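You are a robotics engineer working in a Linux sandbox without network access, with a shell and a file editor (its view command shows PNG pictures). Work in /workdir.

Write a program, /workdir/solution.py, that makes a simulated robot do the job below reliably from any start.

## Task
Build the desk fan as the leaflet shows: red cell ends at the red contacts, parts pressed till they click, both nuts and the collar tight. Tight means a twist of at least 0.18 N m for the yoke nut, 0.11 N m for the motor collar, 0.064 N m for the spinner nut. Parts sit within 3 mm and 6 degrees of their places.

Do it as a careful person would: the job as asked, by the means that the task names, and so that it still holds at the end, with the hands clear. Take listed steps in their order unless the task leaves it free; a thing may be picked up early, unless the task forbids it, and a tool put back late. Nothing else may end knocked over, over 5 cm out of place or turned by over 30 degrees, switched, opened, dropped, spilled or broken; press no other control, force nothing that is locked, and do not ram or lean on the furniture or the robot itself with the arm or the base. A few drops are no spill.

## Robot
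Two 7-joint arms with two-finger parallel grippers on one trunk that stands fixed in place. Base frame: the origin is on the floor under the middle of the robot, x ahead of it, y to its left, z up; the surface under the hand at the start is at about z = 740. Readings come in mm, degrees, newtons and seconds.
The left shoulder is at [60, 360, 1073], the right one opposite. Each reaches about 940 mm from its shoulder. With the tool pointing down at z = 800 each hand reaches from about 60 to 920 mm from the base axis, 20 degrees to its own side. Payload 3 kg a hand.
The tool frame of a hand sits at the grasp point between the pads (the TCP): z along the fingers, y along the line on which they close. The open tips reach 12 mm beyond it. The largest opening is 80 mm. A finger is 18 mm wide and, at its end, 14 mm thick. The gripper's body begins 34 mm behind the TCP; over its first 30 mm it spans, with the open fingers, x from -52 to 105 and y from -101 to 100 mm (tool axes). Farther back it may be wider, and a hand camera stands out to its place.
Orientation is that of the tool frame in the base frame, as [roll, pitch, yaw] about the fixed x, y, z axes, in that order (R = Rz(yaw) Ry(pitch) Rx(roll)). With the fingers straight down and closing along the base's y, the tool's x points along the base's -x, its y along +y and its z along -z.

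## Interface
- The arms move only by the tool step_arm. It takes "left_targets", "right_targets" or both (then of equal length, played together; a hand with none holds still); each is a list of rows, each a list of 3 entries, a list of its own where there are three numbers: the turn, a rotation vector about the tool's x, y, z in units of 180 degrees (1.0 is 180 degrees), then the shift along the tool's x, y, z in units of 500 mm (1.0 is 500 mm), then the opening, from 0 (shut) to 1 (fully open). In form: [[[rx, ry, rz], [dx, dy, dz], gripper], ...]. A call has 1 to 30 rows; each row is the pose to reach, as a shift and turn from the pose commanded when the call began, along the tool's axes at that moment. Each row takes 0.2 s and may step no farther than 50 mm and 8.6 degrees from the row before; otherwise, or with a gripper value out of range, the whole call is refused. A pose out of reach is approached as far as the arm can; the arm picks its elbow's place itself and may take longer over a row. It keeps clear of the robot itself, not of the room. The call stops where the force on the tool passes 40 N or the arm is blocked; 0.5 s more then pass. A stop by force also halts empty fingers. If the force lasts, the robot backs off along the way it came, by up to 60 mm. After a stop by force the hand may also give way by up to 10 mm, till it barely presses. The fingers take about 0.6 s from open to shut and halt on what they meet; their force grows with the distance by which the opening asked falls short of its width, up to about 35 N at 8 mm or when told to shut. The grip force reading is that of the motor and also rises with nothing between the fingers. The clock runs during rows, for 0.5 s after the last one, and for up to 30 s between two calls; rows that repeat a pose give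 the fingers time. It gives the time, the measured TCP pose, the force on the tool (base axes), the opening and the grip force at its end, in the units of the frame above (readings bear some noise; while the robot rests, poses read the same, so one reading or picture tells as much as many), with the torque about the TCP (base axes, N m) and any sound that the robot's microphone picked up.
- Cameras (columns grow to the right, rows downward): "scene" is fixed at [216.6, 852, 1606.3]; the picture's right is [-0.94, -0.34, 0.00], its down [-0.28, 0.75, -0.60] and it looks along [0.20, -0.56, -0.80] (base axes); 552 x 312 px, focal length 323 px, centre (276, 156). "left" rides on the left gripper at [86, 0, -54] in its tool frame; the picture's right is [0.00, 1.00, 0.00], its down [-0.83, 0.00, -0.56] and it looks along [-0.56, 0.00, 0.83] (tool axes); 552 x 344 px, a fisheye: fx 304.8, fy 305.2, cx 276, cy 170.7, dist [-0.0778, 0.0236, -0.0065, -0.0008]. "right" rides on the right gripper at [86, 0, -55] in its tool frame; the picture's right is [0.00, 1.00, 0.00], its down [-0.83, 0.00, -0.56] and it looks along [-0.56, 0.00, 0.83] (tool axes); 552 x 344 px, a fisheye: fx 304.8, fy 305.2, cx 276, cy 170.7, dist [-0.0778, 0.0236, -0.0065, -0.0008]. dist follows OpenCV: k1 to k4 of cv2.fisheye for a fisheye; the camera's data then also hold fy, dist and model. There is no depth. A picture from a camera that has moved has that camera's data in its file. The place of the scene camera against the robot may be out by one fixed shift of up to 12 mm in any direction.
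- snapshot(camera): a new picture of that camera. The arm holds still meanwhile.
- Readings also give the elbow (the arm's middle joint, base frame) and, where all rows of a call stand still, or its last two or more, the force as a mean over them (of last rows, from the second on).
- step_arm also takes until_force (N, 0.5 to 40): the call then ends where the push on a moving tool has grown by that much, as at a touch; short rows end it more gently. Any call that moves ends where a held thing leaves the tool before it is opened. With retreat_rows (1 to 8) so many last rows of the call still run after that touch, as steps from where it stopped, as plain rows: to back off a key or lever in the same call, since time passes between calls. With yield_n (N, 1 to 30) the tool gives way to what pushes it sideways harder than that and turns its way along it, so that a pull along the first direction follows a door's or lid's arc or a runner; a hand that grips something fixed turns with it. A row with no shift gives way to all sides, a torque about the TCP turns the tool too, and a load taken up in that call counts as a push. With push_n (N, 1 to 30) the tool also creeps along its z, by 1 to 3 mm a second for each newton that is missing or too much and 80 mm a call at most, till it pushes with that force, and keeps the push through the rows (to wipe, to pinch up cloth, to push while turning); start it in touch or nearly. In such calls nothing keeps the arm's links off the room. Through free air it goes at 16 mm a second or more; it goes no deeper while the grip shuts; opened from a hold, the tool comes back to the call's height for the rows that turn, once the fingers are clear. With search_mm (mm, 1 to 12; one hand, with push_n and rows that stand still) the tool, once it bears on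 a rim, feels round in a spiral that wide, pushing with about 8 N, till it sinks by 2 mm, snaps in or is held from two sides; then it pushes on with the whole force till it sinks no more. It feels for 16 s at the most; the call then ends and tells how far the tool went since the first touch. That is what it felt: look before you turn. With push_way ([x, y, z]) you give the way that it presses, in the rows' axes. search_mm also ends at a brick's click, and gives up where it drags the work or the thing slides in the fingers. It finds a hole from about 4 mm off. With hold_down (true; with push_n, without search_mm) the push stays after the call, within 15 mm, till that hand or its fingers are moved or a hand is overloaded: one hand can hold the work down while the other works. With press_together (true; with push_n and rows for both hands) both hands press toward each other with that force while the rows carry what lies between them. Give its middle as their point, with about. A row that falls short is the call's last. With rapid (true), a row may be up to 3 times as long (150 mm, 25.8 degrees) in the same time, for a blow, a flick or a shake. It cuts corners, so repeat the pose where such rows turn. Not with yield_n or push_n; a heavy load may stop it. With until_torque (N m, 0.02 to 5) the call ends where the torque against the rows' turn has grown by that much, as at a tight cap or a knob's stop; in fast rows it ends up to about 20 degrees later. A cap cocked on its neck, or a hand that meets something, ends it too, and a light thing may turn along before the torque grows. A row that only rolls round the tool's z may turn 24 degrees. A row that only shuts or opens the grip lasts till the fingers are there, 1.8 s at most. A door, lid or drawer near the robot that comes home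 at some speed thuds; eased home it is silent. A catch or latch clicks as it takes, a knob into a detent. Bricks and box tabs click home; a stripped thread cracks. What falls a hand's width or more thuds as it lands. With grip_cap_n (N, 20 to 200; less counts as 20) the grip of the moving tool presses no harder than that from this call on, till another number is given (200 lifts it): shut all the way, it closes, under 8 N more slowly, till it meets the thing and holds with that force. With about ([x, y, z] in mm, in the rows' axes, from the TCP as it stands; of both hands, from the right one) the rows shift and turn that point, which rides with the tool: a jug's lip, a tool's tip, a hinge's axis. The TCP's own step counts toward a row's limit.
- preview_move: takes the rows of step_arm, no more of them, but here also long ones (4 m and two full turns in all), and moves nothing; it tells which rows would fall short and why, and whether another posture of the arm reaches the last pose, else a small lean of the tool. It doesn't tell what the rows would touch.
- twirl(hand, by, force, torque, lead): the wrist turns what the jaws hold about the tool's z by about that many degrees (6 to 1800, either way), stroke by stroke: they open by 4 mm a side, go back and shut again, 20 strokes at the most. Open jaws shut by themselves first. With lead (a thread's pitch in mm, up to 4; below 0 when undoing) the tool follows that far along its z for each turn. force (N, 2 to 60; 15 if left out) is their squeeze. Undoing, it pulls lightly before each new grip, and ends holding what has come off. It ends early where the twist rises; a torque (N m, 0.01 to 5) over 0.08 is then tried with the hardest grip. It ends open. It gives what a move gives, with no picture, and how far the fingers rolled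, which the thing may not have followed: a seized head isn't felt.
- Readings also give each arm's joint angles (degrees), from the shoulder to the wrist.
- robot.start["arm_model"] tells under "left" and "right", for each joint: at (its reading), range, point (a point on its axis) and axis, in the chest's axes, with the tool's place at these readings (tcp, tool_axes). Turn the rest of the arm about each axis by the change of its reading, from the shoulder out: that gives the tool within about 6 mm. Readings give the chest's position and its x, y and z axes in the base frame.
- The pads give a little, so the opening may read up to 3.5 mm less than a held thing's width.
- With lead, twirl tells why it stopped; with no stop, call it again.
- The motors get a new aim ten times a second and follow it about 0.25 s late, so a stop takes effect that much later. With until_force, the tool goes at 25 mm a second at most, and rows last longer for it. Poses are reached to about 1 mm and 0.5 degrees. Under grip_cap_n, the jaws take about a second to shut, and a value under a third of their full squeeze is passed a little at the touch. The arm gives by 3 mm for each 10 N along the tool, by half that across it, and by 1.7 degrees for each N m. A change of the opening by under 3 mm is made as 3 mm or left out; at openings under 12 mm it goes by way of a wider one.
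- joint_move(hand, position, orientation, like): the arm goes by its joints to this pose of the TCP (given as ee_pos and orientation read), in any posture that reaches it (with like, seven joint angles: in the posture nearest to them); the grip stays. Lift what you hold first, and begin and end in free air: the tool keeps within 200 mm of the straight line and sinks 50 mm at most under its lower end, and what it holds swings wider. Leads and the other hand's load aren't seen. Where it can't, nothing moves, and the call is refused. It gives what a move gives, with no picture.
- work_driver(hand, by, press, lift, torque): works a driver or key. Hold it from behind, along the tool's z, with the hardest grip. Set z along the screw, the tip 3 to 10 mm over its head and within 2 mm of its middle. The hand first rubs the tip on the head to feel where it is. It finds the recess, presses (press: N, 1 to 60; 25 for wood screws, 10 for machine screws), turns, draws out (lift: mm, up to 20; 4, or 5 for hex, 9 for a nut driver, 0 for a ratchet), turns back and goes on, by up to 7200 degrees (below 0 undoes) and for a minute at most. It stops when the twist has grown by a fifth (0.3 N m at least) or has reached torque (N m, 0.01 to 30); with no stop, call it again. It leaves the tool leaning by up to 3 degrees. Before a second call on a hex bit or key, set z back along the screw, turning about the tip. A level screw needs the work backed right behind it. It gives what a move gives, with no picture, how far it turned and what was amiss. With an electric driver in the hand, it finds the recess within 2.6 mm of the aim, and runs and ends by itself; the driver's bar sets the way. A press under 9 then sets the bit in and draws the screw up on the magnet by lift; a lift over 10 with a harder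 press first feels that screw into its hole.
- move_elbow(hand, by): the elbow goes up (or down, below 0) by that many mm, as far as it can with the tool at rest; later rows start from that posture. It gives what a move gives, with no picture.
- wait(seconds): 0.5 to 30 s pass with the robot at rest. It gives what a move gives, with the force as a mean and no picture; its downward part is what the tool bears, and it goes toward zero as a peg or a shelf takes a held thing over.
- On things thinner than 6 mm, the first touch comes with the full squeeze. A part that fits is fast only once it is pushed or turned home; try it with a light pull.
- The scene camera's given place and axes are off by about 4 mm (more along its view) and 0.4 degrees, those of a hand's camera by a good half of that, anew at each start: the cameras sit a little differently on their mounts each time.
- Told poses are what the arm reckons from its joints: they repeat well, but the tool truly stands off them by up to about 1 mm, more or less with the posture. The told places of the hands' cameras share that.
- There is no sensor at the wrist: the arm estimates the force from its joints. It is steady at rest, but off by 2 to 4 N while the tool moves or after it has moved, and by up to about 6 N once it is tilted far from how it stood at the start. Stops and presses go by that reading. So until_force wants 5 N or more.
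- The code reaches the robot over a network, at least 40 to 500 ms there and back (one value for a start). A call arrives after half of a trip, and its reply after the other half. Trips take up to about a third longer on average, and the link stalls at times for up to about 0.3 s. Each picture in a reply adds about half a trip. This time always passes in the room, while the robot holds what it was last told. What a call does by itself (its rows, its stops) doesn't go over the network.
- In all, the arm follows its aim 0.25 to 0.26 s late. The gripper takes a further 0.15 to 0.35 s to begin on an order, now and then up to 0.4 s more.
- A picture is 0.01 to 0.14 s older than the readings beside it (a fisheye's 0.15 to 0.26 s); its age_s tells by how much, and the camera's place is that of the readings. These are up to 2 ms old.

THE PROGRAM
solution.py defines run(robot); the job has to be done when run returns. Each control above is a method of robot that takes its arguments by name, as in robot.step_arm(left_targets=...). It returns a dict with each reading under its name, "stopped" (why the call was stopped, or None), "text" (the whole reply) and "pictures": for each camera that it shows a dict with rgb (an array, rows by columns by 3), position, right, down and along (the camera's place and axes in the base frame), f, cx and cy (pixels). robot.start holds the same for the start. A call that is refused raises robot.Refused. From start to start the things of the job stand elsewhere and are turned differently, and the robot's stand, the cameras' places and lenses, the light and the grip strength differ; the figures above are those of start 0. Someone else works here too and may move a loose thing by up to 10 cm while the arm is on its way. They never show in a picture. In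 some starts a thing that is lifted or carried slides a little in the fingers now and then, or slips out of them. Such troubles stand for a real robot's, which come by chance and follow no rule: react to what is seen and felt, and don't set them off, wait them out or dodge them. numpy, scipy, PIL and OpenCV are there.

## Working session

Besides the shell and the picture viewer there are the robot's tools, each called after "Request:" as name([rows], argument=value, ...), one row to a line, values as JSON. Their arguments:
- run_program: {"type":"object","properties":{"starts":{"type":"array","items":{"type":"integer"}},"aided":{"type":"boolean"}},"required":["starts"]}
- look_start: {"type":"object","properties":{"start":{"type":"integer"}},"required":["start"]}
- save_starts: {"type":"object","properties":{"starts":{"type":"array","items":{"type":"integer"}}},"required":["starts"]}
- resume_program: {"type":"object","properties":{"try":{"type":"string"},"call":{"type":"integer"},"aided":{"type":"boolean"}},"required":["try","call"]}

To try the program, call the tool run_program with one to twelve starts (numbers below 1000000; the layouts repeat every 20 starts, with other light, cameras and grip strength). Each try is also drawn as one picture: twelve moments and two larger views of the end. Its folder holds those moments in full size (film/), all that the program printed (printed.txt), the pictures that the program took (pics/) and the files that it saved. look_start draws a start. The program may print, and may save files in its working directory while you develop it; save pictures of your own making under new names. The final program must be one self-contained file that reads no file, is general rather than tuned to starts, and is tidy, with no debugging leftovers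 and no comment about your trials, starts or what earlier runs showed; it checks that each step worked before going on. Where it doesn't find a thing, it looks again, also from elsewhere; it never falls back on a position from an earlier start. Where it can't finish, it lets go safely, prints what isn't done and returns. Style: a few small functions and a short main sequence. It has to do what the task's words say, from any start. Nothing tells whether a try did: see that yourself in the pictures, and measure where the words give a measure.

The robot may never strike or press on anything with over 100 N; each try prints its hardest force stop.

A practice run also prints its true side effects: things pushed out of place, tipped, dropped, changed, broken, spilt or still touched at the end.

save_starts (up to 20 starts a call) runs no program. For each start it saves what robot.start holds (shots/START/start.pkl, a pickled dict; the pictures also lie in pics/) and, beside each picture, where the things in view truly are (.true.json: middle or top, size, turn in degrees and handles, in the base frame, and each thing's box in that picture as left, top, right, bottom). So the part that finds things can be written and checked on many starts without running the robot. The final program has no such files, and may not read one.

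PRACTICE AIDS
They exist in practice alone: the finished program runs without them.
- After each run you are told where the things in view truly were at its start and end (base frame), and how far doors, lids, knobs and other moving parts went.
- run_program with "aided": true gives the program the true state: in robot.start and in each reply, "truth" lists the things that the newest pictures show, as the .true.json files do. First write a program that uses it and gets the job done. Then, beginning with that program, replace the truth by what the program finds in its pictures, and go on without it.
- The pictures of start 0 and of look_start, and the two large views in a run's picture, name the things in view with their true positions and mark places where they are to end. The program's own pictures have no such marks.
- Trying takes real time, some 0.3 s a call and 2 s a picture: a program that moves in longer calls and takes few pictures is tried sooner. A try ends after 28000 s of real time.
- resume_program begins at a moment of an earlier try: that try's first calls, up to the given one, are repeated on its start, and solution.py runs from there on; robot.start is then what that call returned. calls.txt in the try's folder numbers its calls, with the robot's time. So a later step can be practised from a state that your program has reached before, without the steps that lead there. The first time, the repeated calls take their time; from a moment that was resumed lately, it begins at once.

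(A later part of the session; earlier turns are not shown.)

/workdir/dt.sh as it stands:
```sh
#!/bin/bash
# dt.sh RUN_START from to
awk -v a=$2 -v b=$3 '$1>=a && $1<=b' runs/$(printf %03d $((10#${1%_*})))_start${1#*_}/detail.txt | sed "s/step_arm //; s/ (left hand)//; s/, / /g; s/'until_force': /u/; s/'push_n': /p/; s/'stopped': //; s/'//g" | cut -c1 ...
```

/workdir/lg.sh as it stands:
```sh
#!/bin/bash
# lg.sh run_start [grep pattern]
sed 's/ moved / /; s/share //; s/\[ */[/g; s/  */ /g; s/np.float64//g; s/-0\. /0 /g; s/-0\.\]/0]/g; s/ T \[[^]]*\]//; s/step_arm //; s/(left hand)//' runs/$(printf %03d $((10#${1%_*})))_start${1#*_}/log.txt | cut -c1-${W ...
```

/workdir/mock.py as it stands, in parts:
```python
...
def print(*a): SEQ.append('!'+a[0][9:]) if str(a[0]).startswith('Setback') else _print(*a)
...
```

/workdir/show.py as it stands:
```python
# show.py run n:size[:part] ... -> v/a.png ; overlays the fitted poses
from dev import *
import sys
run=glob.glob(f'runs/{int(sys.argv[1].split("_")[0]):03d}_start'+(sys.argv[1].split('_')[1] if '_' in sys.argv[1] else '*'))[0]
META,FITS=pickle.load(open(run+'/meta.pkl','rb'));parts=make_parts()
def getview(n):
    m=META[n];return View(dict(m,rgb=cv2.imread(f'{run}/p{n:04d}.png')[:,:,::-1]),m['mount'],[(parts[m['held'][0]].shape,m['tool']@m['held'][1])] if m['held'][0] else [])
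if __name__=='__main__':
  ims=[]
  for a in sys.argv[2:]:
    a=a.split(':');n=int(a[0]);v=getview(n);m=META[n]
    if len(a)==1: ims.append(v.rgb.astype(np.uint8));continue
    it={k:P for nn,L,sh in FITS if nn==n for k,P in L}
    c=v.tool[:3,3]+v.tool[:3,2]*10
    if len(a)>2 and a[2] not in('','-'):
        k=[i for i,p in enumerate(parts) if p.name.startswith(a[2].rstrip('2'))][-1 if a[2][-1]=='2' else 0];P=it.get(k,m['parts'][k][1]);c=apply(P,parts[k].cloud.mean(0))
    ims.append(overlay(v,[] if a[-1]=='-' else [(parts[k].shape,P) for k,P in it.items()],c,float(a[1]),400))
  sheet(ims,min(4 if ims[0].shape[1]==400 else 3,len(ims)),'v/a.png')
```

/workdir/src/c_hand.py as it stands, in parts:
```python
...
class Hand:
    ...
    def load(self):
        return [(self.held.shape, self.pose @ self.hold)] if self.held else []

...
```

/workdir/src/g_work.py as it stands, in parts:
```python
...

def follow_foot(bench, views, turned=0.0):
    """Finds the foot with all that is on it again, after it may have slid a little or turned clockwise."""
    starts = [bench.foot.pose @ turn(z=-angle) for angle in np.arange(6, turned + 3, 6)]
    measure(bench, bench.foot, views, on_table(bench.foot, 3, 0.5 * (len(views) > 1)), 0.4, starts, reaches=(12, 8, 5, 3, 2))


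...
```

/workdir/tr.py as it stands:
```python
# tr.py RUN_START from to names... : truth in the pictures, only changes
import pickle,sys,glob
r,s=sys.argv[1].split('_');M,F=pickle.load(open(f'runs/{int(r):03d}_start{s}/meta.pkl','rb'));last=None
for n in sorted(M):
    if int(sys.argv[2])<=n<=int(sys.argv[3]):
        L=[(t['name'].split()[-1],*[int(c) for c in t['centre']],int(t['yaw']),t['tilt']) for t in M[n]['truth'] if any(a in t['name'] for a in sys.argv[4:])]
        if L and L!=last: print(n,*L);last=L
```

```bash
cd /workdir; python3 show.py 32_46 854:260 856:120 856:120:- 966:260 968:120 1090:260 1092:120 1092:120:- ; python3 tr.py 32_46 780 1170 foot cap yoke | cut -c1-230 | head -50; ./dt.sh 32_46 850 864
```

```text
786 ('foot', 508, 195, 769, -10, 0) ('yoke', 508, 195, 819, 168, 0) ('cover', 508, 195, 767, -10, 0) ('nut', 508, 195, 791, -171, 0) ('cap', 578, 6, 747, -148, 90) ('cap', 443, -334, 747, 85, 90)
815 ('foot', 508, 195, 769, -11, 0) ('yoke', 508, 195, 819, 168, 0) ('cover', 508, 195, 767, -10, 0) ('nut', 508, 195, 791, -171, 0) ('cap', 578, 6, 747, -148, 90) ('cap', 443, -334, 747, 85, 90)
830 ('foot', 508, 195, 769, -11, 0) ('yoke', 508, 195, 819, 168, 0) ('cover', 508, 195, 767, -10, 0) ('nut', 508, 195, 791, -171, 0) ('cap', 577, 6, 748, 118, 90) ('cap', 443, -334, 747, 85, 90)
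839 ('foot', 508, 195, 769, -11, 0) ('yoke', 508, 195, 819, 168, 0) ('cover', 508, 195, 767, -10, 0) ('nut', 508, 195, 791, -171, 0) ('cap', 539, 36, 751, -59, 0) ('cap', 443, -334, 747, 85, 90)
851 ('foot', 508, 195, 769, -11, 0) ('yoke', 508, 195, 819, 168, 0) ('cover', 508, 195, 767, -10, 0) ('nut', 508, 195, 791, -171, 0) ('cap', 539, 36, 752, -59, 0) ('cap', 443, -334, 747, 85, 90)
854 ('foot', 508, 195, 769, -11, 0) ('yoke', 508, 195, 819, 168, 0) ('cover', 508, 195, 767, -10, 0) ('nut', 508, 195, 791, -171, 0) ('cap', 587, 178, 945, -12, 1) ('cap', 443, -334, 747, 85, 90)
856 ('foot', 508, 195, 769, -11, 0) ('yoke', 508, 195, 819, 168, 0) ('cover', 508, 195, 767, -10, 0) ('nut', 508, 195, 791, -171, 0) ('cap', 587, 178, 895, -12, 1) ('cap', 443, -334, 747, 85, 90)
874 ('foot', 510, 196, 769, -9, 0) ('yoke', 510, 196, 819, 170, 0) ('cover', 510, 196, 767, -9, 0) ('nut', 510, 196, 791, -170, 0) ('cap', 538, 36, 751, -59, 0) ('cap', 443, -334, 747, 85, 90)
913 ('foot', 510, 196, 769, -9, 0) ('yoke', 510, 196, 819, 170, 0) ('cover', 510, 196, 767, -9, 0) ('nut', 510, 196, 791, -170, 0) ('cap', 538, 36, 751, -59, 0) ('cap', 443, -334, 747, -95, 90)
922 ('foot', 510, 196, 769, -9, 0) ('yoke', 510, 196, 819, 170, 0) ('cover', 510, 196, 767, -9, 0) ('nut', 510, 196, 791, -170, 0) ('cap', 538, 36, 751, -59, 0) ('cap', 299, -179, 751, -65, 0)
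936 ('foot', 510, 196, 769, -9, 0) ('yoke', 510, 196, 819, 170, 0) ('cover', 510, 196, 767, -9, 0) ('nut', 510, 196, 791, -170, 0) ('cap', 538, 36, 751, -59, 0) ('cap', 428, 210, 947, -11, 0)
938 ('foot', 510, 196, 769, -9, 0) ('yoke', 510, 196, 819, 170, 0) ('cover', 510, 196, 767, -9, 0) ('nut', 510, 196, 791, -170, 0) ('cap', 538, 36, 751, -59, 0) ('cap', 428, 210, 898, -11, 0)
947 ('foot', 509, 196, 769, -10, 0) ('yoke', 509, 196, 819, 169, 0) ('cover', 509, 196, 767, -10, 0) ('nut', 509, 196, 791, -170, 0) ('cap', 538, 36, 751, -59, 0) ('cap', 429, 212, 866, -11, 0)
966 ('foot', 509, 196, 769, -10, 0) ('yoke', 509, 196, 819, 169, 0) ('cover', 509, 196, 767, -10, 0) ('nut', 509, 196, 791, -170, 0) ('cap', 586, 181, 945, -11, 0) ('cap', 429, 212, 866, -11, 0)
968 ('foot', 509, 196, 769, -10, 0) ('yoke', 509, 196, 819, 169, 0) ('cover', 509, 196, 767, -10, 0) ('nut', 509, 196, 791, -170, 0) ('cap', 586, 181, 895, -11, 0) ('cap', 429, 212, 866, -11, 0)
989 ('foot', 510, 194, 769, -8, 0) ('yoke', 510, 194, 819, 171, 0) ('cover', 510, 194, 767, -8, 0) ('nut', 510, 194, 791, -168, 0) ('cap', 538, 36, 751, -59, 0) ('cap', 429, 207, 866, -9, 0)
1026 ('foot', 510, 194, 769, -8, 0) ('yoke', 510, 194, 819, 171, 0) ('cover', 510, 194, 767, -8, 0) ('nut', 510, 194, 791, -168, 0) ('cap', 537, 36, 751, -59, 0) ('cap', 429, 207, 866, -9, 0)
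1029 ('foot', 510, 194, 769, -8, 0) ('yoke', 510, 194, 819, 171, 0) ('cover', 510, 194, 767, -8, 0) ('nut', 510, 194, 791, -168, 0) ('cap', 591, 179, 946, -9, 0) ('cap', 429, 207, 866, -9, 0)
1031 ('foot', 510, 194, 769, -8, 0) ('yoke', 510, 194, 819, 171, 0) ('cover', 510, 194, 767, -8, 0) ('nut', 510, 194, 791, -168, 0) ('cap', 591, 179, 896, -9, 0) ('cap', 429, 207, 866, -9, 0)
1050 ('foot', 512, 193, 769, -8, 0) ('yoke', 511, 193, 819, 171, 0) ('cover', 512, 193, 767, -8, 0) ('nut', 512, 193, 791, -168, 0) ('cap', 538, 35, 751, -59, 0) ('cap', 430, 206, 866, -9, 0)
1090 ('foot', 512, 193, 769, -8, 0) ('yoke', 511, 193, 819, 171, 0) ('cover', 512, 193, 767, -8, 0) ('nut', 512, 193, 791, -168, 0) ('cap', 588, 181, 944, -9, 0) ('cap', 430, 206, 866, -9, 0)
1092 ('foot', 512, 193, 769, -8, 0) ('yoke', 511, 193, 819, 171, 0) ('cover', 512, 193, 767, -8, 0) ('nut', 512, 193, 791, -168, 0) ('cap', 588, 181, 894, -9, 0) ('cap', 430, 206, 866, -9, 0)
1112 ('foot', 513, 194, 769, -3, 0) ('yoke', 512, 194, 819, 176, 0) ('cover', 513, 194, 767, -3, 0) ('nut', 513, 194, 791, -163, 0) ('cap', 539, 33, 751, -59, 0) ('cap', 431, 201, 866, -4, 0)
1149 ('foot', 513, 194, 769, -3, 0) ('yoke', 512, 194, 819, 176, 0) ('cover', 513, 194, 767, -3, 0) ('nut', 513, 194, 791, -163, 0) ('cap', 538, 33, 751, -59, 1) ('cap', 431, 201, 866, -4, 0)
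1152 ('foot', 513, 194, 769, -3, 0) ('yoke', 512, 194, 819, 176, 0) ('cover', 513, 194, 767, -3, 0) ('nut', 513, 194, 791, -163, 0) ('cap', 593, 188, 947, -4, 1) ('cap', 431, 201, 866, -4, 0)
1154 ('foot', 513, 194, 769, -3, 0) ('yoke', 512, 194, 819, 176, 0) ('cover', 513, 194, 767, -3, 0) ('nut', 513, 194, 791, -163, 0) ('cap', 593, 188, 898, -4, 1) ('cap', 431, 201, 866, -4, 0)
1166 ('foot', 512, 195, 769, -3, 0) ('yoke', 512, 195, 819, 176, 0) ('cover', 512, 195, 767, -3, 0) ('nut', 512, 195, 791, -163, 0) ('cap', 594, 189, 866, -4, 0) ('cap', 431, 200, 866, -4, 0)
850 1918.2 l 1  [538.6 36.2 759.5] [179.7 14.7 -59.1] F [1.5 -1.3 0.0] T [0.4 0.23 0.28] w 30.4 36.9 
852 1920.0 l 1  [538.7 36.3 790.2] [179.7 14.6 -59.1] F [1.8 -0.8 -1.7] T [0.04 0.21 0.05] w 30.4 37.1 
853 1923.3 l 12  [587.5 179.0 952.5] [179.8 15.3 -11.9] F [3.2 -1.9 -0.3] T [0.35 0.32 -0.05] w 30.4 36.3 
855 1925.8 l 5  [587.5 178.3 903.0] [179.8 15.3 -12.0] F [3.0 -1.2 0.0] T [0.22 0.37 0.17] w 30.4 36.8 
857 1927.7 l 1 {u9} [586.3 180.0 896.7] [179.4 15.0 -11.6] F [1.5 -1.8 0.6] T [0.35 0.15 0.18] w 30.4 37.5 
858 1928.8 l 1 {u9} [585.3 178.7 890.7] [179.6 14.6 -12.0] F [1.6 -2.3 -0.9] T [0.36 0.18 0.14] w 30.4 37.1 
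859 1930.3 l 1 {u7} [586.0 178.5 886.6] [179.6 14.6 -12.0] F [0.9 -1.7 0.9] T [0.36 0.27 0.0] w 30.4 36.9 {row 1: touch}
860 1931.6 l 1 {u7} [585.8 178.3 886.6] [179.6 14.6 -12.0] F [1.1 -1.4 0.1] T [0.33 0.2 -0.03] w 30.4 37.3 {row 1: touch}
861 1933.5 l 5 {p10} [586.6 178.5 886.0] [179.7 14.3 -12.0] F [0.3 -1.5 10.7] T [0.34 0.12 0.02] w 30.4 36.7 
862 1950.6 l 5 {p12 search_mm: 4} [583.6 175.1 886.4] [179.8 14.3 -12.0] F [5.5 -5.3 7.7] T [0.44 0.08 -0.01] w 30.4 37.1 {the left tool went since the first touch: [-3.0
863 1951.7 l 1  [583.6 175.3 886.4] [179.8 14.4 -12.0] F [5.4 -5.0 7.7] T [0.45 0.08 -0.01] w 30.4 36.9 
864 1953.0 l 1  [581.6 176.9 927.6] [179.7 14.8 -11.9] F [1.7 -1.4 -0.5] T [0.36 0.3 0.07] w 30.4 37.1 
```

View /workdir/v/a.png

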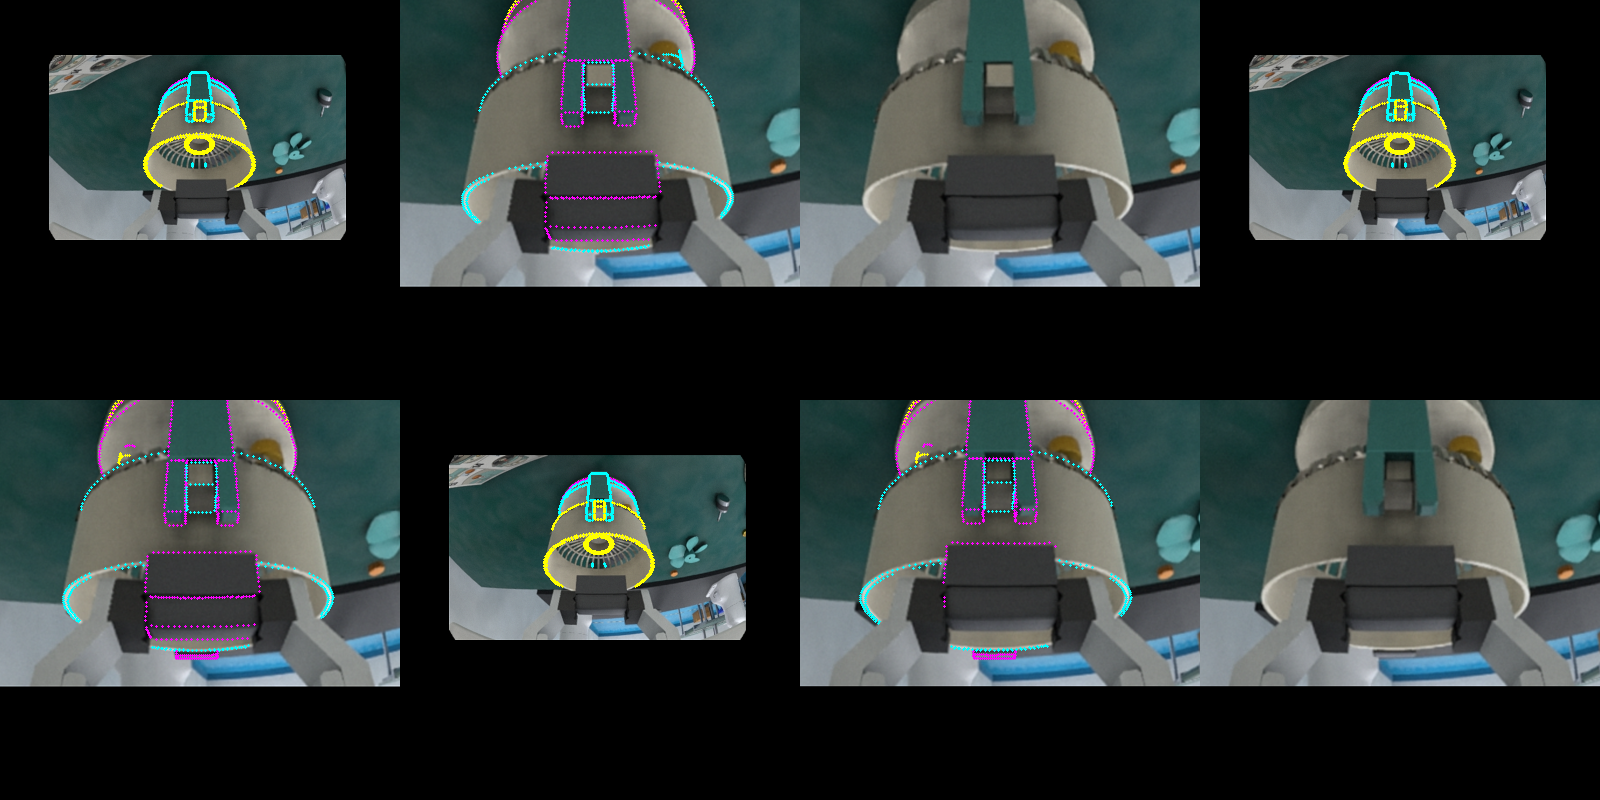

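```bash
cd /workdir; for s in 46 53; do echo == $s; W=150 ./lg.sh 32_$s 'fit (follow_foot|line_up|calib|confirm)|state' | sed 's/ fit //; s/follow_foot/ff/; s/line_up/lu/' | awk '/state/{printf "\n%s:", $4; next} /err/{ e=$0; sub(/.*err /,"",e); if ($1!="ff" || NF<0 || 1) printf " %s-%s%s", $1, substr($3,1,4), e}' | sed 's/ y-\?[0-9.]*//g' | grep -vE '^(yoke|collar|spinner):.*ff.*ff.*ff' | cut -c1-200; done; W=200 ./lg.sh 32_46 'fit calib'
```

```text
== 46
 calibrate-foot[-0.4 0.4 0.4] calibrate-foot[-0.5 0.4 0.4] calibrate-foot[-0.4 0.4 0.4]
board: lu-boar[0.2 0.1 -0.4] lu-foot[-0.1 0.9 0.4] ff-foot[-0.3 0.4 0.2] confirm-boar[0.2 0.4 -1.4]
cell: lu-cell[0.1 0.5 -0.4] tilt8 lu-foot[-0.7 0.7 0.4] ff-foot[-0.3 -0.1 0.5] confirm-cell[-0.6 0.3 -1.5] tilt34
cell: lu-cell[-0.7 0.4 -0.3] tilt8 lu-foot[-0.5 0.2 0.4] ff-foot[-0.2 0. 0.1] confirm-cell[-0.2 0.8 -1.9] tilt14
weight:
weight: lu-weig[-1. 1.7 -0.3] lu-foot[-0.2 0.4 0.4] ff-foot[0.1 -0.1 0.4] confirm-weig[-0.5 0.5 -1.4]
cover: lu-cove[-0.5 0.4 -0.6] tilt1 lu-foot[0.1 -0.1 0.4] ff-foot[-0.7 0.4 0 ] confirm-cove[-0.7 0.4 -1. ]
button: lu-butt[-0.4 0.1 -1.3] tilt1 lu-foot[-0.4 0.5 0 ] ff-foot[-0.4 0.4 0.1] confirm-butt[-0.9 0.2 -1.1]
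knob: lu-knob[-1. 1.2 -0.8] lu-foot[-0.4 0.8 0. ] ff-foot[-0.3 0.3 0. ] confirm-knob[-0.4 0.2 -1.2]
yoke:
yoke:
yoke: lu-yoke[-0.7 0.7 -0.4] lu-foot[-0.3 0.3 0.4] ff-foot[-0.2 -0.4 0.4] confirm-yoke[-0.1 0.5 -1. ]
drum: lu-drum[-0.7 0.8 -1.3] tilt1 lu-foot[-0.1 0.5 0 ] ff-foot[-0.2 -0.1 0.2] confirm-drum[-0.2 0.8 -0.9]
cap: lu-cap[2.4 -0.6 -0.5] tilt1 lu-foot[-0.1 0 0.1]
cap: lu-cap[-1.6 0.3 -1.3] lu-foot[-2.2 0. 0.3] ff-foot[-3.3 0.7 -1.3] confirm-cap[-3.3 0.3 -1.8]
cap: lu-cap[1.2 -0.2 -1.4] lu-foot[-3.1 0.1 -0.9]
cap: lu-cap[2.7 0.3 -1.3] lu-foot[-0.1 -0.2 0.5]
cap: lu-cap[2.5 -0.5 -1. ] lu-foot[-4.5 0.5 0.2]
cap: lu-cap[0.1 -1.2 -1.4] tilt1 lu-foot[-1.7 0.5 0.5] ff-foot[-3. 0.2 -1. ] confirm-cap[-3.5 0.6 -1.4]
motor:
motor:
motor:
motor:
motor:
motor:
motor:
== 53
 calibrate-foot[-0.3 -1.9 0.4] calibrate-foot[-0.3 -1.8 0.4] calibrate-foot[-0.3 -1.9 0.4]
board: lu-boar[0 -1.8 -1. ] lu-foot[-0.1 -1.9 0.4] ff-foot[-0.8 -2. 0.4] confirm-boar[-0.2 -1.7 -1. ]
cell: lu-cell[-0.7 -1.3 -1.2] tilt8 lu-foot[-0.7 -1.6 0.4] ff-foot[0.1 -1.8 0.3] confirm-cell[-0.1 -2. -1.5] tilt10
cell: lu-cell[-0.9 -1.4 0.4] tilt9 lu-foot[0.1 -1.7 0.3] ff-foot[-0.2 -1.8 0.4] confirm-cell[-0.9 -2.2 -0.7] tilt11
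weight: lu-weig[-0.1 -1.6 -1.3] lu-foot[0.3 -1.8 0.1] ff-foot[-0.2 -1.1 0.4] confirm-weig[0 -1.6 -1.4]
cover: lu-cove[0.7 -0.9 0.1] lu-foot[0.1 -0.7 0.4] ff-foot[-0.2 -1.8 0.4] confirm-cove[-0.2 -1.8 -0.5]
button: lu-butt[1.2 -1.7 -1. ] tilt1 lu-foot[-0.4 -1.6 0.4] ff-foot[-0.4 -1.7 -0.1] confirm-butt[-0.1 -1.3 -1.5]
knob: lu-knob[-0.2 -0.7 -0.3] lu-foot[-0.3 -2.1 0.2] ff-foot[-0.4 -1.1 0.3] confirm-knob[-0.3 -1.1 -0.6]
yoke: lu-yoke[-0.4 -1.5 -1.4] lu-foot[-0.4 -1. 0.3] ff-foot[-0.4 -1.1 0.4] confirm-yoke[-0.3 -0.9 -1.4]
drum: lu-drum[0.2 -1.8 -0.1] tilt1 lu-foot[0.2 -1.8 0.3] ff-foot[0.1 -1.9 0.5] confirm-drum[0.3 -1.8 -0.8]
cap:
cap: lu-cap[1. -1.9 -0.7] lu-foot[0.2 -1.8 0.3] ff-foot[-0.2 -1.5 0.6] confirm-cap[0 -1.8 -0.7]
cap: lu-cap[0.1 -1.1 -0.6] lu-foot[-0.2 -1.8 0.6] ff-foot[0. -1.6 0.6] confirm-cap[0.2 -1.2 -0.3]
motor: lu-moto[0.8 -1.2 -1.2] lu-foot[0.3 -1.7 0.4] ff-foot[0 -1.7 -0.1] confirm-moto[-0.2 -0.8 -1.3]
rotor: lu-roto[-2.7 -2.5 -1.4] tilt1 lu-foot[-0.1 -1.5 -0.2] ff-foot[-0.5 -1.4 -0.3] confirm-roto[-3.6 -2.6 -1.8]
guard: lu-guar[0.2 -1.7 -0.7] lu-foot[-0.2 -1.3 -0.4] ff-foot[-0.4 -1.1 0.9] confirm-guar[-0.5 -1.2 -0.5]
badge:
badge: lu-badg[-1.5 -2.6 0.1] lu-foot[-0.4 -1.6 1.4] ff-foot[-0.5 -1.2 0.8] confirm-badg[-0.7 -1.2 -0.4]
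call:
 fit calibrate 60 guard 0.89 [-2.4 0.2 0. ] [0. 0 0.] 
 fit calibrate 60 guard 0.78 [0.1 0 0. ] [0. 0. 0.] 
 fit calibrate 60 guard 0.91 [-0.1 0. 0 ] [0 0 0.] 
 fit calibrate 70 foot 0.77 [-2.3 -0.1 0. ] [0. 0. -0.6] err [-0.4 0.4 0.4] y0.3
 fit calibrate 70 foot 0.78 [-0.1 0. 0 ] [0 0. -0.1] 9s err [-0.5 0.4 0.4] y0.2
 fit calibrate 70 foot 0.89 [0.1 0. 0. ] [0 0. 0.1] err [-0.4 0.4 0.4] y0.3
```

```bash
cd /workdir; W=170 ./lg.sh 32_46 | sed -n '/state before cap call 817/,/state before cap call 949/p' | grep -E 'fit (pick|follow)'; python3 - <<'E'
import pickle
M,F=pickle.load(open('runs/032_start46/meta.pkl','rb'));print([n for n in sorted(M) if 930<n<950 or 838<n<857])
E
python3 show.py 32_46 945:240:drum 947:240:drum 936:240:drum 1090:240:drum 846:80:cap 849:80:cap 851:80:cap 851:80:cap:-
```

```text
 fit pick 825 cap 0.66 [0.4 0.4 0. ] [0. 0 -0.2] err [0.1 0.9 -1. ] y-0.2 tilt90
 fit pick 825 cap 0.67 [-0.8 -0.6 0.9] [0 0. 0.2] z+0.7 err [-0.8 0.3 -0.1] y-0.0 tilt90
 fit pick 830 cap 0.50 [0.9 0.8 0. ] [0 0. 0.1] err [1.2 1. -1.1] y4.1 tilt90
 fit pick 846 cap 0.57 [-0.3 -0.9 0 ] [0. 0 -0.3] err [-0.8 0 -0.6] y0.3
 fit pick 846 cap 0.68 [0. 0.2 -0.2] [0. 0. 0.] z+1.3 err [-0.7 0.1 -0.8] y0.3
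 fit pick 851 cap 0.67 [0.8 -1.9 0 ] [0. 0. -0.2] err [0.1 -1.8 -1.8] y0.1
 fit pick 908 cap 0.80 [0.2 0 0 ] [0. 0 0] err [0.5 0 -0.5] y0.1 tilt90
 fit pick 908 cap 0.82 [0. 0.2 0.1] [0. 0 0.] z+1.0 err [0.5 0.2 -0.4] y0.1 tilt90
 fit pick 913 cap 0.59 [0 0.1 0. ] [0 0 -0.2] err [0.5 0.3 -0.4] y-0.1 tilt90
 fit pick 928 cap 0.78 [-0.3 0.5 0 ] [0 0 0.4] err [0.4 0.8 -0.8] y-0.3
 fit pick 928 cap 0.77 [0 -0.2 -0.2] [0. 0 -0.1] z+1.6 err [0.3 0.7 -1. ] y-0.4
 fit pick 933 cap 0.54 [-1. 0.8 0 ] [0 0 -0.1] err [-0.7 1.4 -1. ] y-0.4
 fit follow_foot 947 foot 11 0.62 [-2.2 0.7 -1.6] [0. 0 -0.4] z+1.7 err [-3.3 0.7 -1.3] y-1.0
[839, 841, 843, 846, 849, 851, 854, 856, 931, 933, 936, 938, 947, 949]Traceback (most recent call last):
  File "/workdir/show.py", line 11, in <module>
    a=a.split(':');n=int(a[0]);v=getview(n);m=META[n]
                                 ~~~~~~~^^^
  File "/workdir/show.py", line 7, in getview
    m=META[n];return View(dict(m,rgb=cv2.imread(f'{run}/p{n:04d}.png')[:,:,::-1]),m['mount'],[(parts[m['held'][0]].shape,m['tool']@m['held'][1])] if m['held'][0] else [])
      ~~~~^^^
KeyError: 945
```

```bash
cd /workdir; python3 show.py 32_46 947:240:drum 949:240:drum 936:200:drum 938:200:drum 1090:200:drum 1092:200:drum 851:70:cap 851:70:cap:-
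```

```text
(no output)
```

View /workdir/v/a.png

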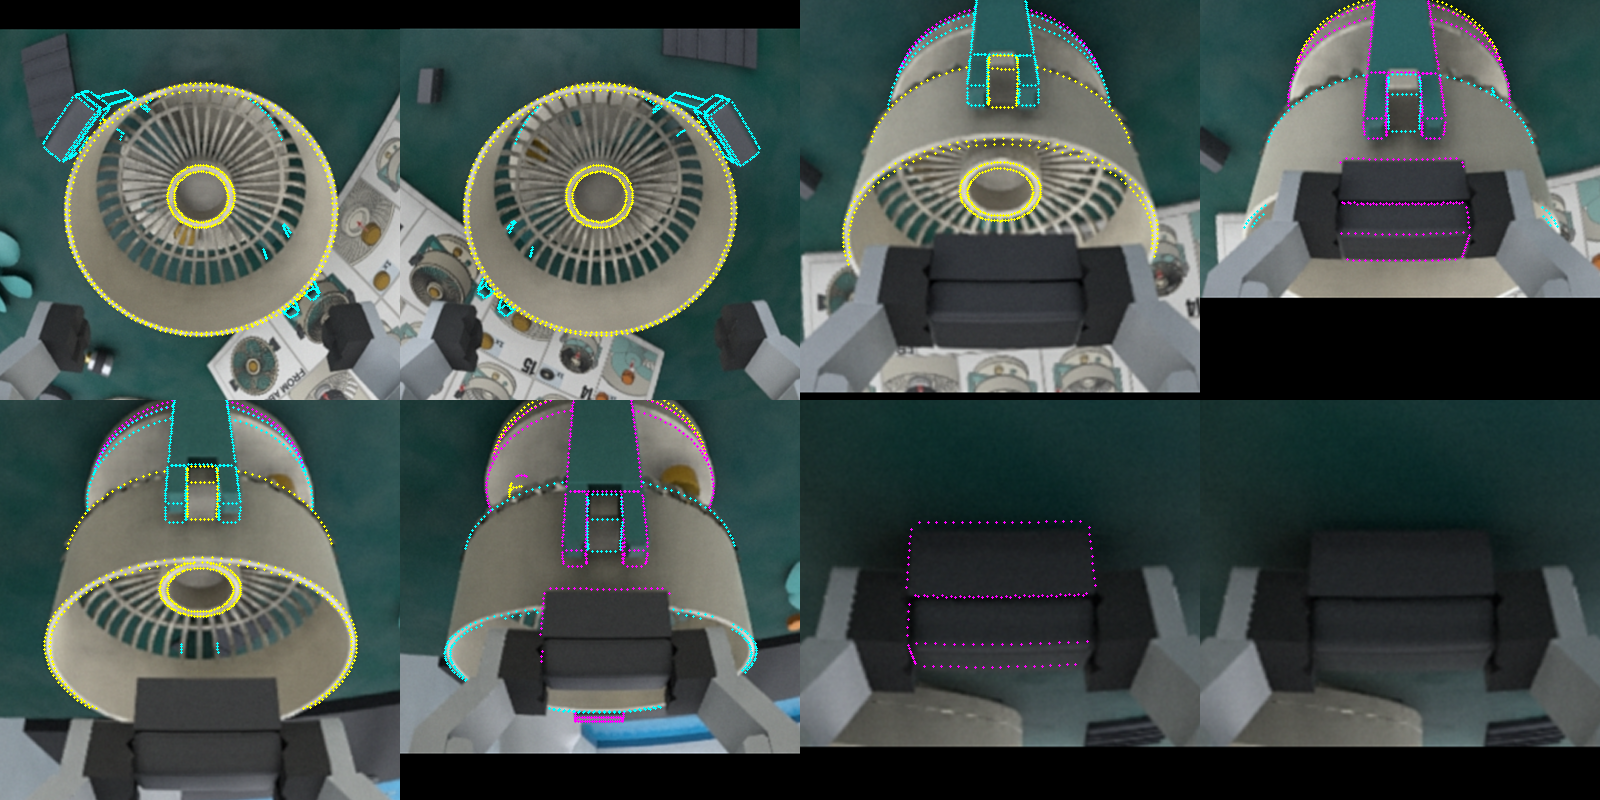

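```bash
cd /workdir; python3 tr.py 32_46 800 1170 drum "teal yoke" | cut -c1-150 | head -12; ls -d runs/03[3-6]*; python3 tr.py 34_53 0 2000 drum "teal yoke" | cut -c1-150 | tail -8; python3 tr.py 32_53 305 640 "teal yoke" "cover"| awk '{print $1,$5,$11}' | sort -k2 -u | head; grep -c snap runs/032_start53/detail.txt; awk '$1>337 && $1<616' runs/032_start53/detail.txt | grep -c heard; sed -n 1,200p runs/034_start53/printed.txt | head
```

```text
801 ('yoke', 508, 195, 819, 168, 0) ('drum', 506, 374, 775, 17, 0)
804 ('yoke', 508, 195, 819, 168, 0) ('drum', 507, 194, 928, -11, 1)
806 ('yoke', 508, 195, 819, 168, 0) ('drum', 507, 194, 878, -11, 1)
815 ('yoke', 508, 195, 819, 168, 0) ('drum', 508, 194, 841, -12, 0)
874 ('yoke', 510, 196, 819, 170, 0) ('drum', 507, 196, 840, -10, 0)
947 ('yoke', 509, 196, 819, 169, 0) ('drum', 506, 197, 840, -11, 0)
989 ('yoke', 510, 194, 819, 171, 0) ('drum', 506, 195, 840, -9, 0)
1050 ('yoke', 511, 193, 819, 171, 0) ('drum', 507, 194, 840, -9, 0)
1112 ('yoke', 512, 194, 819, 176, 0) ('drum', 509, 195, 840, -4, 0)
1166 ('yoke', 512, 195, 819, 176, 0) ('drum', 509, 195, 840, -4, 0)
runs/033_start53
runs/034_start53
runs/035_start53
runs/036_start46
runs/036_start53
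654 ('yoke', 588, 267, 819, -139, 0) ('drum', 588, 267, 840, -139, 0)
744 ('yoke', 590, 269, 819, -142, 0) ('drum', 590, 269, 840, -142, 0)
797 ('yoke', 590, 269, 819, -141, 0) ('drum', 590, 269, 840, -141, 0)
307 789, 767,
335 819, 767,
325 847, 767,
323 897, 767,
12
0
Setback: the cap is not where it should be
```

```bash
cd /workdir; grep -h -B3 -A1 "slipped" runs/032_start5[03]/log.txt | cut -c1-250; grep -hE "^  (tips|gap)" runs/032_start*/log.txt | awk '{print $1,$2,$3,$4}' | sort | awk '{k=$1" "$2; a[k]=a[k]" "($3=="nut"?$4:$3)} END{for(k in a) print k, a[k]}' | sort; ./dt.sh 32_50 239 244; ./dt.sh 32_53 1133 1140
```

```text
   width 35.80
   # 242 step_arm {'stopped': 'row 4 (left hand): the held thing left the tool'}

!! Setback: the weight slipped out of the fingers
== state before weight call 271 t 522.80
--
   width 24.30
   # 1139 step_arm {'stopped': 'row 5 (left hand): the held thing left the tool', 'heard': 'thud'}

!! Setback: the badge slipped out of the fingers
== state before badge call 1169 t 2232.70
gap badge  0.86
gap board  -0.29 -0.62 -0.68 -0.78
gap button  -0.53 0.06
gap cap  -0.08 -0.55 -0.66 -0.96
gap cell  0.67 0.93 1.00 1.22 1.59 1.62 1.63 2.40
gap collar  3.97
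gap cover  -0.27 0.29
gap drum  -0.23 1.17
gap guard  1.64
gap knob  0.01 0.03
gap motor  1.27
gap rotor  -1.25
gap spinner  7.23
gap weight  0.27 0.31
gap yoke  0.66 0.69 6.61 7.09
tips badge  -1.37
tips cell  1.24 1.35 1.45 1.54 1.56 1.61 1.63 2.10
239 476.3 l 1  [280.1 523.3 764.5] [179.9 -15.2 -150.1] F [-2.2 0.4 1.0] T [0.03 -0.08 0.17] w 35.8 43.4 
241 478.2 l 1  [281.6 523.4 794.4] [179.9 -15.2 -150.0] F [-1.4 0.8 1.1] T [0.14 -0.14 0.18] w 35.8 43.5 
242 479.8 l 18  [295.8 515.9 889.9] [179.7 -14.6 -154.6] F [-0.2 -0.8 1.1] T [0.17 0.01 0.09] w 0.0 31.4 {row 4: the held thing left the tool}
243 481.5 l 1  [294.5 516.3 890.0] [179.8 -14.6 -154.6] F [-1.2 -0.2 2.3] T [0.18 -0.15 0.12] w 0.0 30.8 
244 482.8 l 1  [294.5 516.3 890.1] [179.8 -14.6 -154.6] F [-1.1 -0.4 2.2] T [0.19 -0.13 0.12] w 14.1 0.0 
1133 2180.5 l 2 {u9} [750.6 -116.4 763.9] [-179.9 29.8 105.0] F [0.0 0.5 0.3] T [0.03 -0.02 0.15] w 35.1 0.1 
1134 2181.3 l 1 {u9} [751.4 -117.0 759.1] [-179.8 29.8 105.1] F [1.4 -1.2 0.7] T [0.19 0.18 0.11] w 35.1 0.0 
1136 2182.9 l 1  [751.2 -116.9 760.5] [-179.9 29.9 105.1] F [1.6 -0.3 0.3] T [0.09 0.21 0.05] w 24.3 41.6 
1138 2184.1 l 1  [750.6 -116.9 790.0] [-179.9 29.9 105.1] F [-0.3 0.3 1.4] T [0.1 -0.01 0.0] w 24.3 42.3 
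1139 2185.9 l 17  [750.4 -116.7 975.2] [180.0 29.9 105.2] F [0.5 0.5 -0.4] T [0.05 0.13 0.08] w 0.0 31.8 {row 5: the held thing left the tool heard: thud}
1140 2186.8 l 1  [750.3 -117.0 975.5] [-180.0 30.0 105.1] F [-0.3 0.8 0.1] T [0.04 0.03 0.1] w 0.0 32.0 
```

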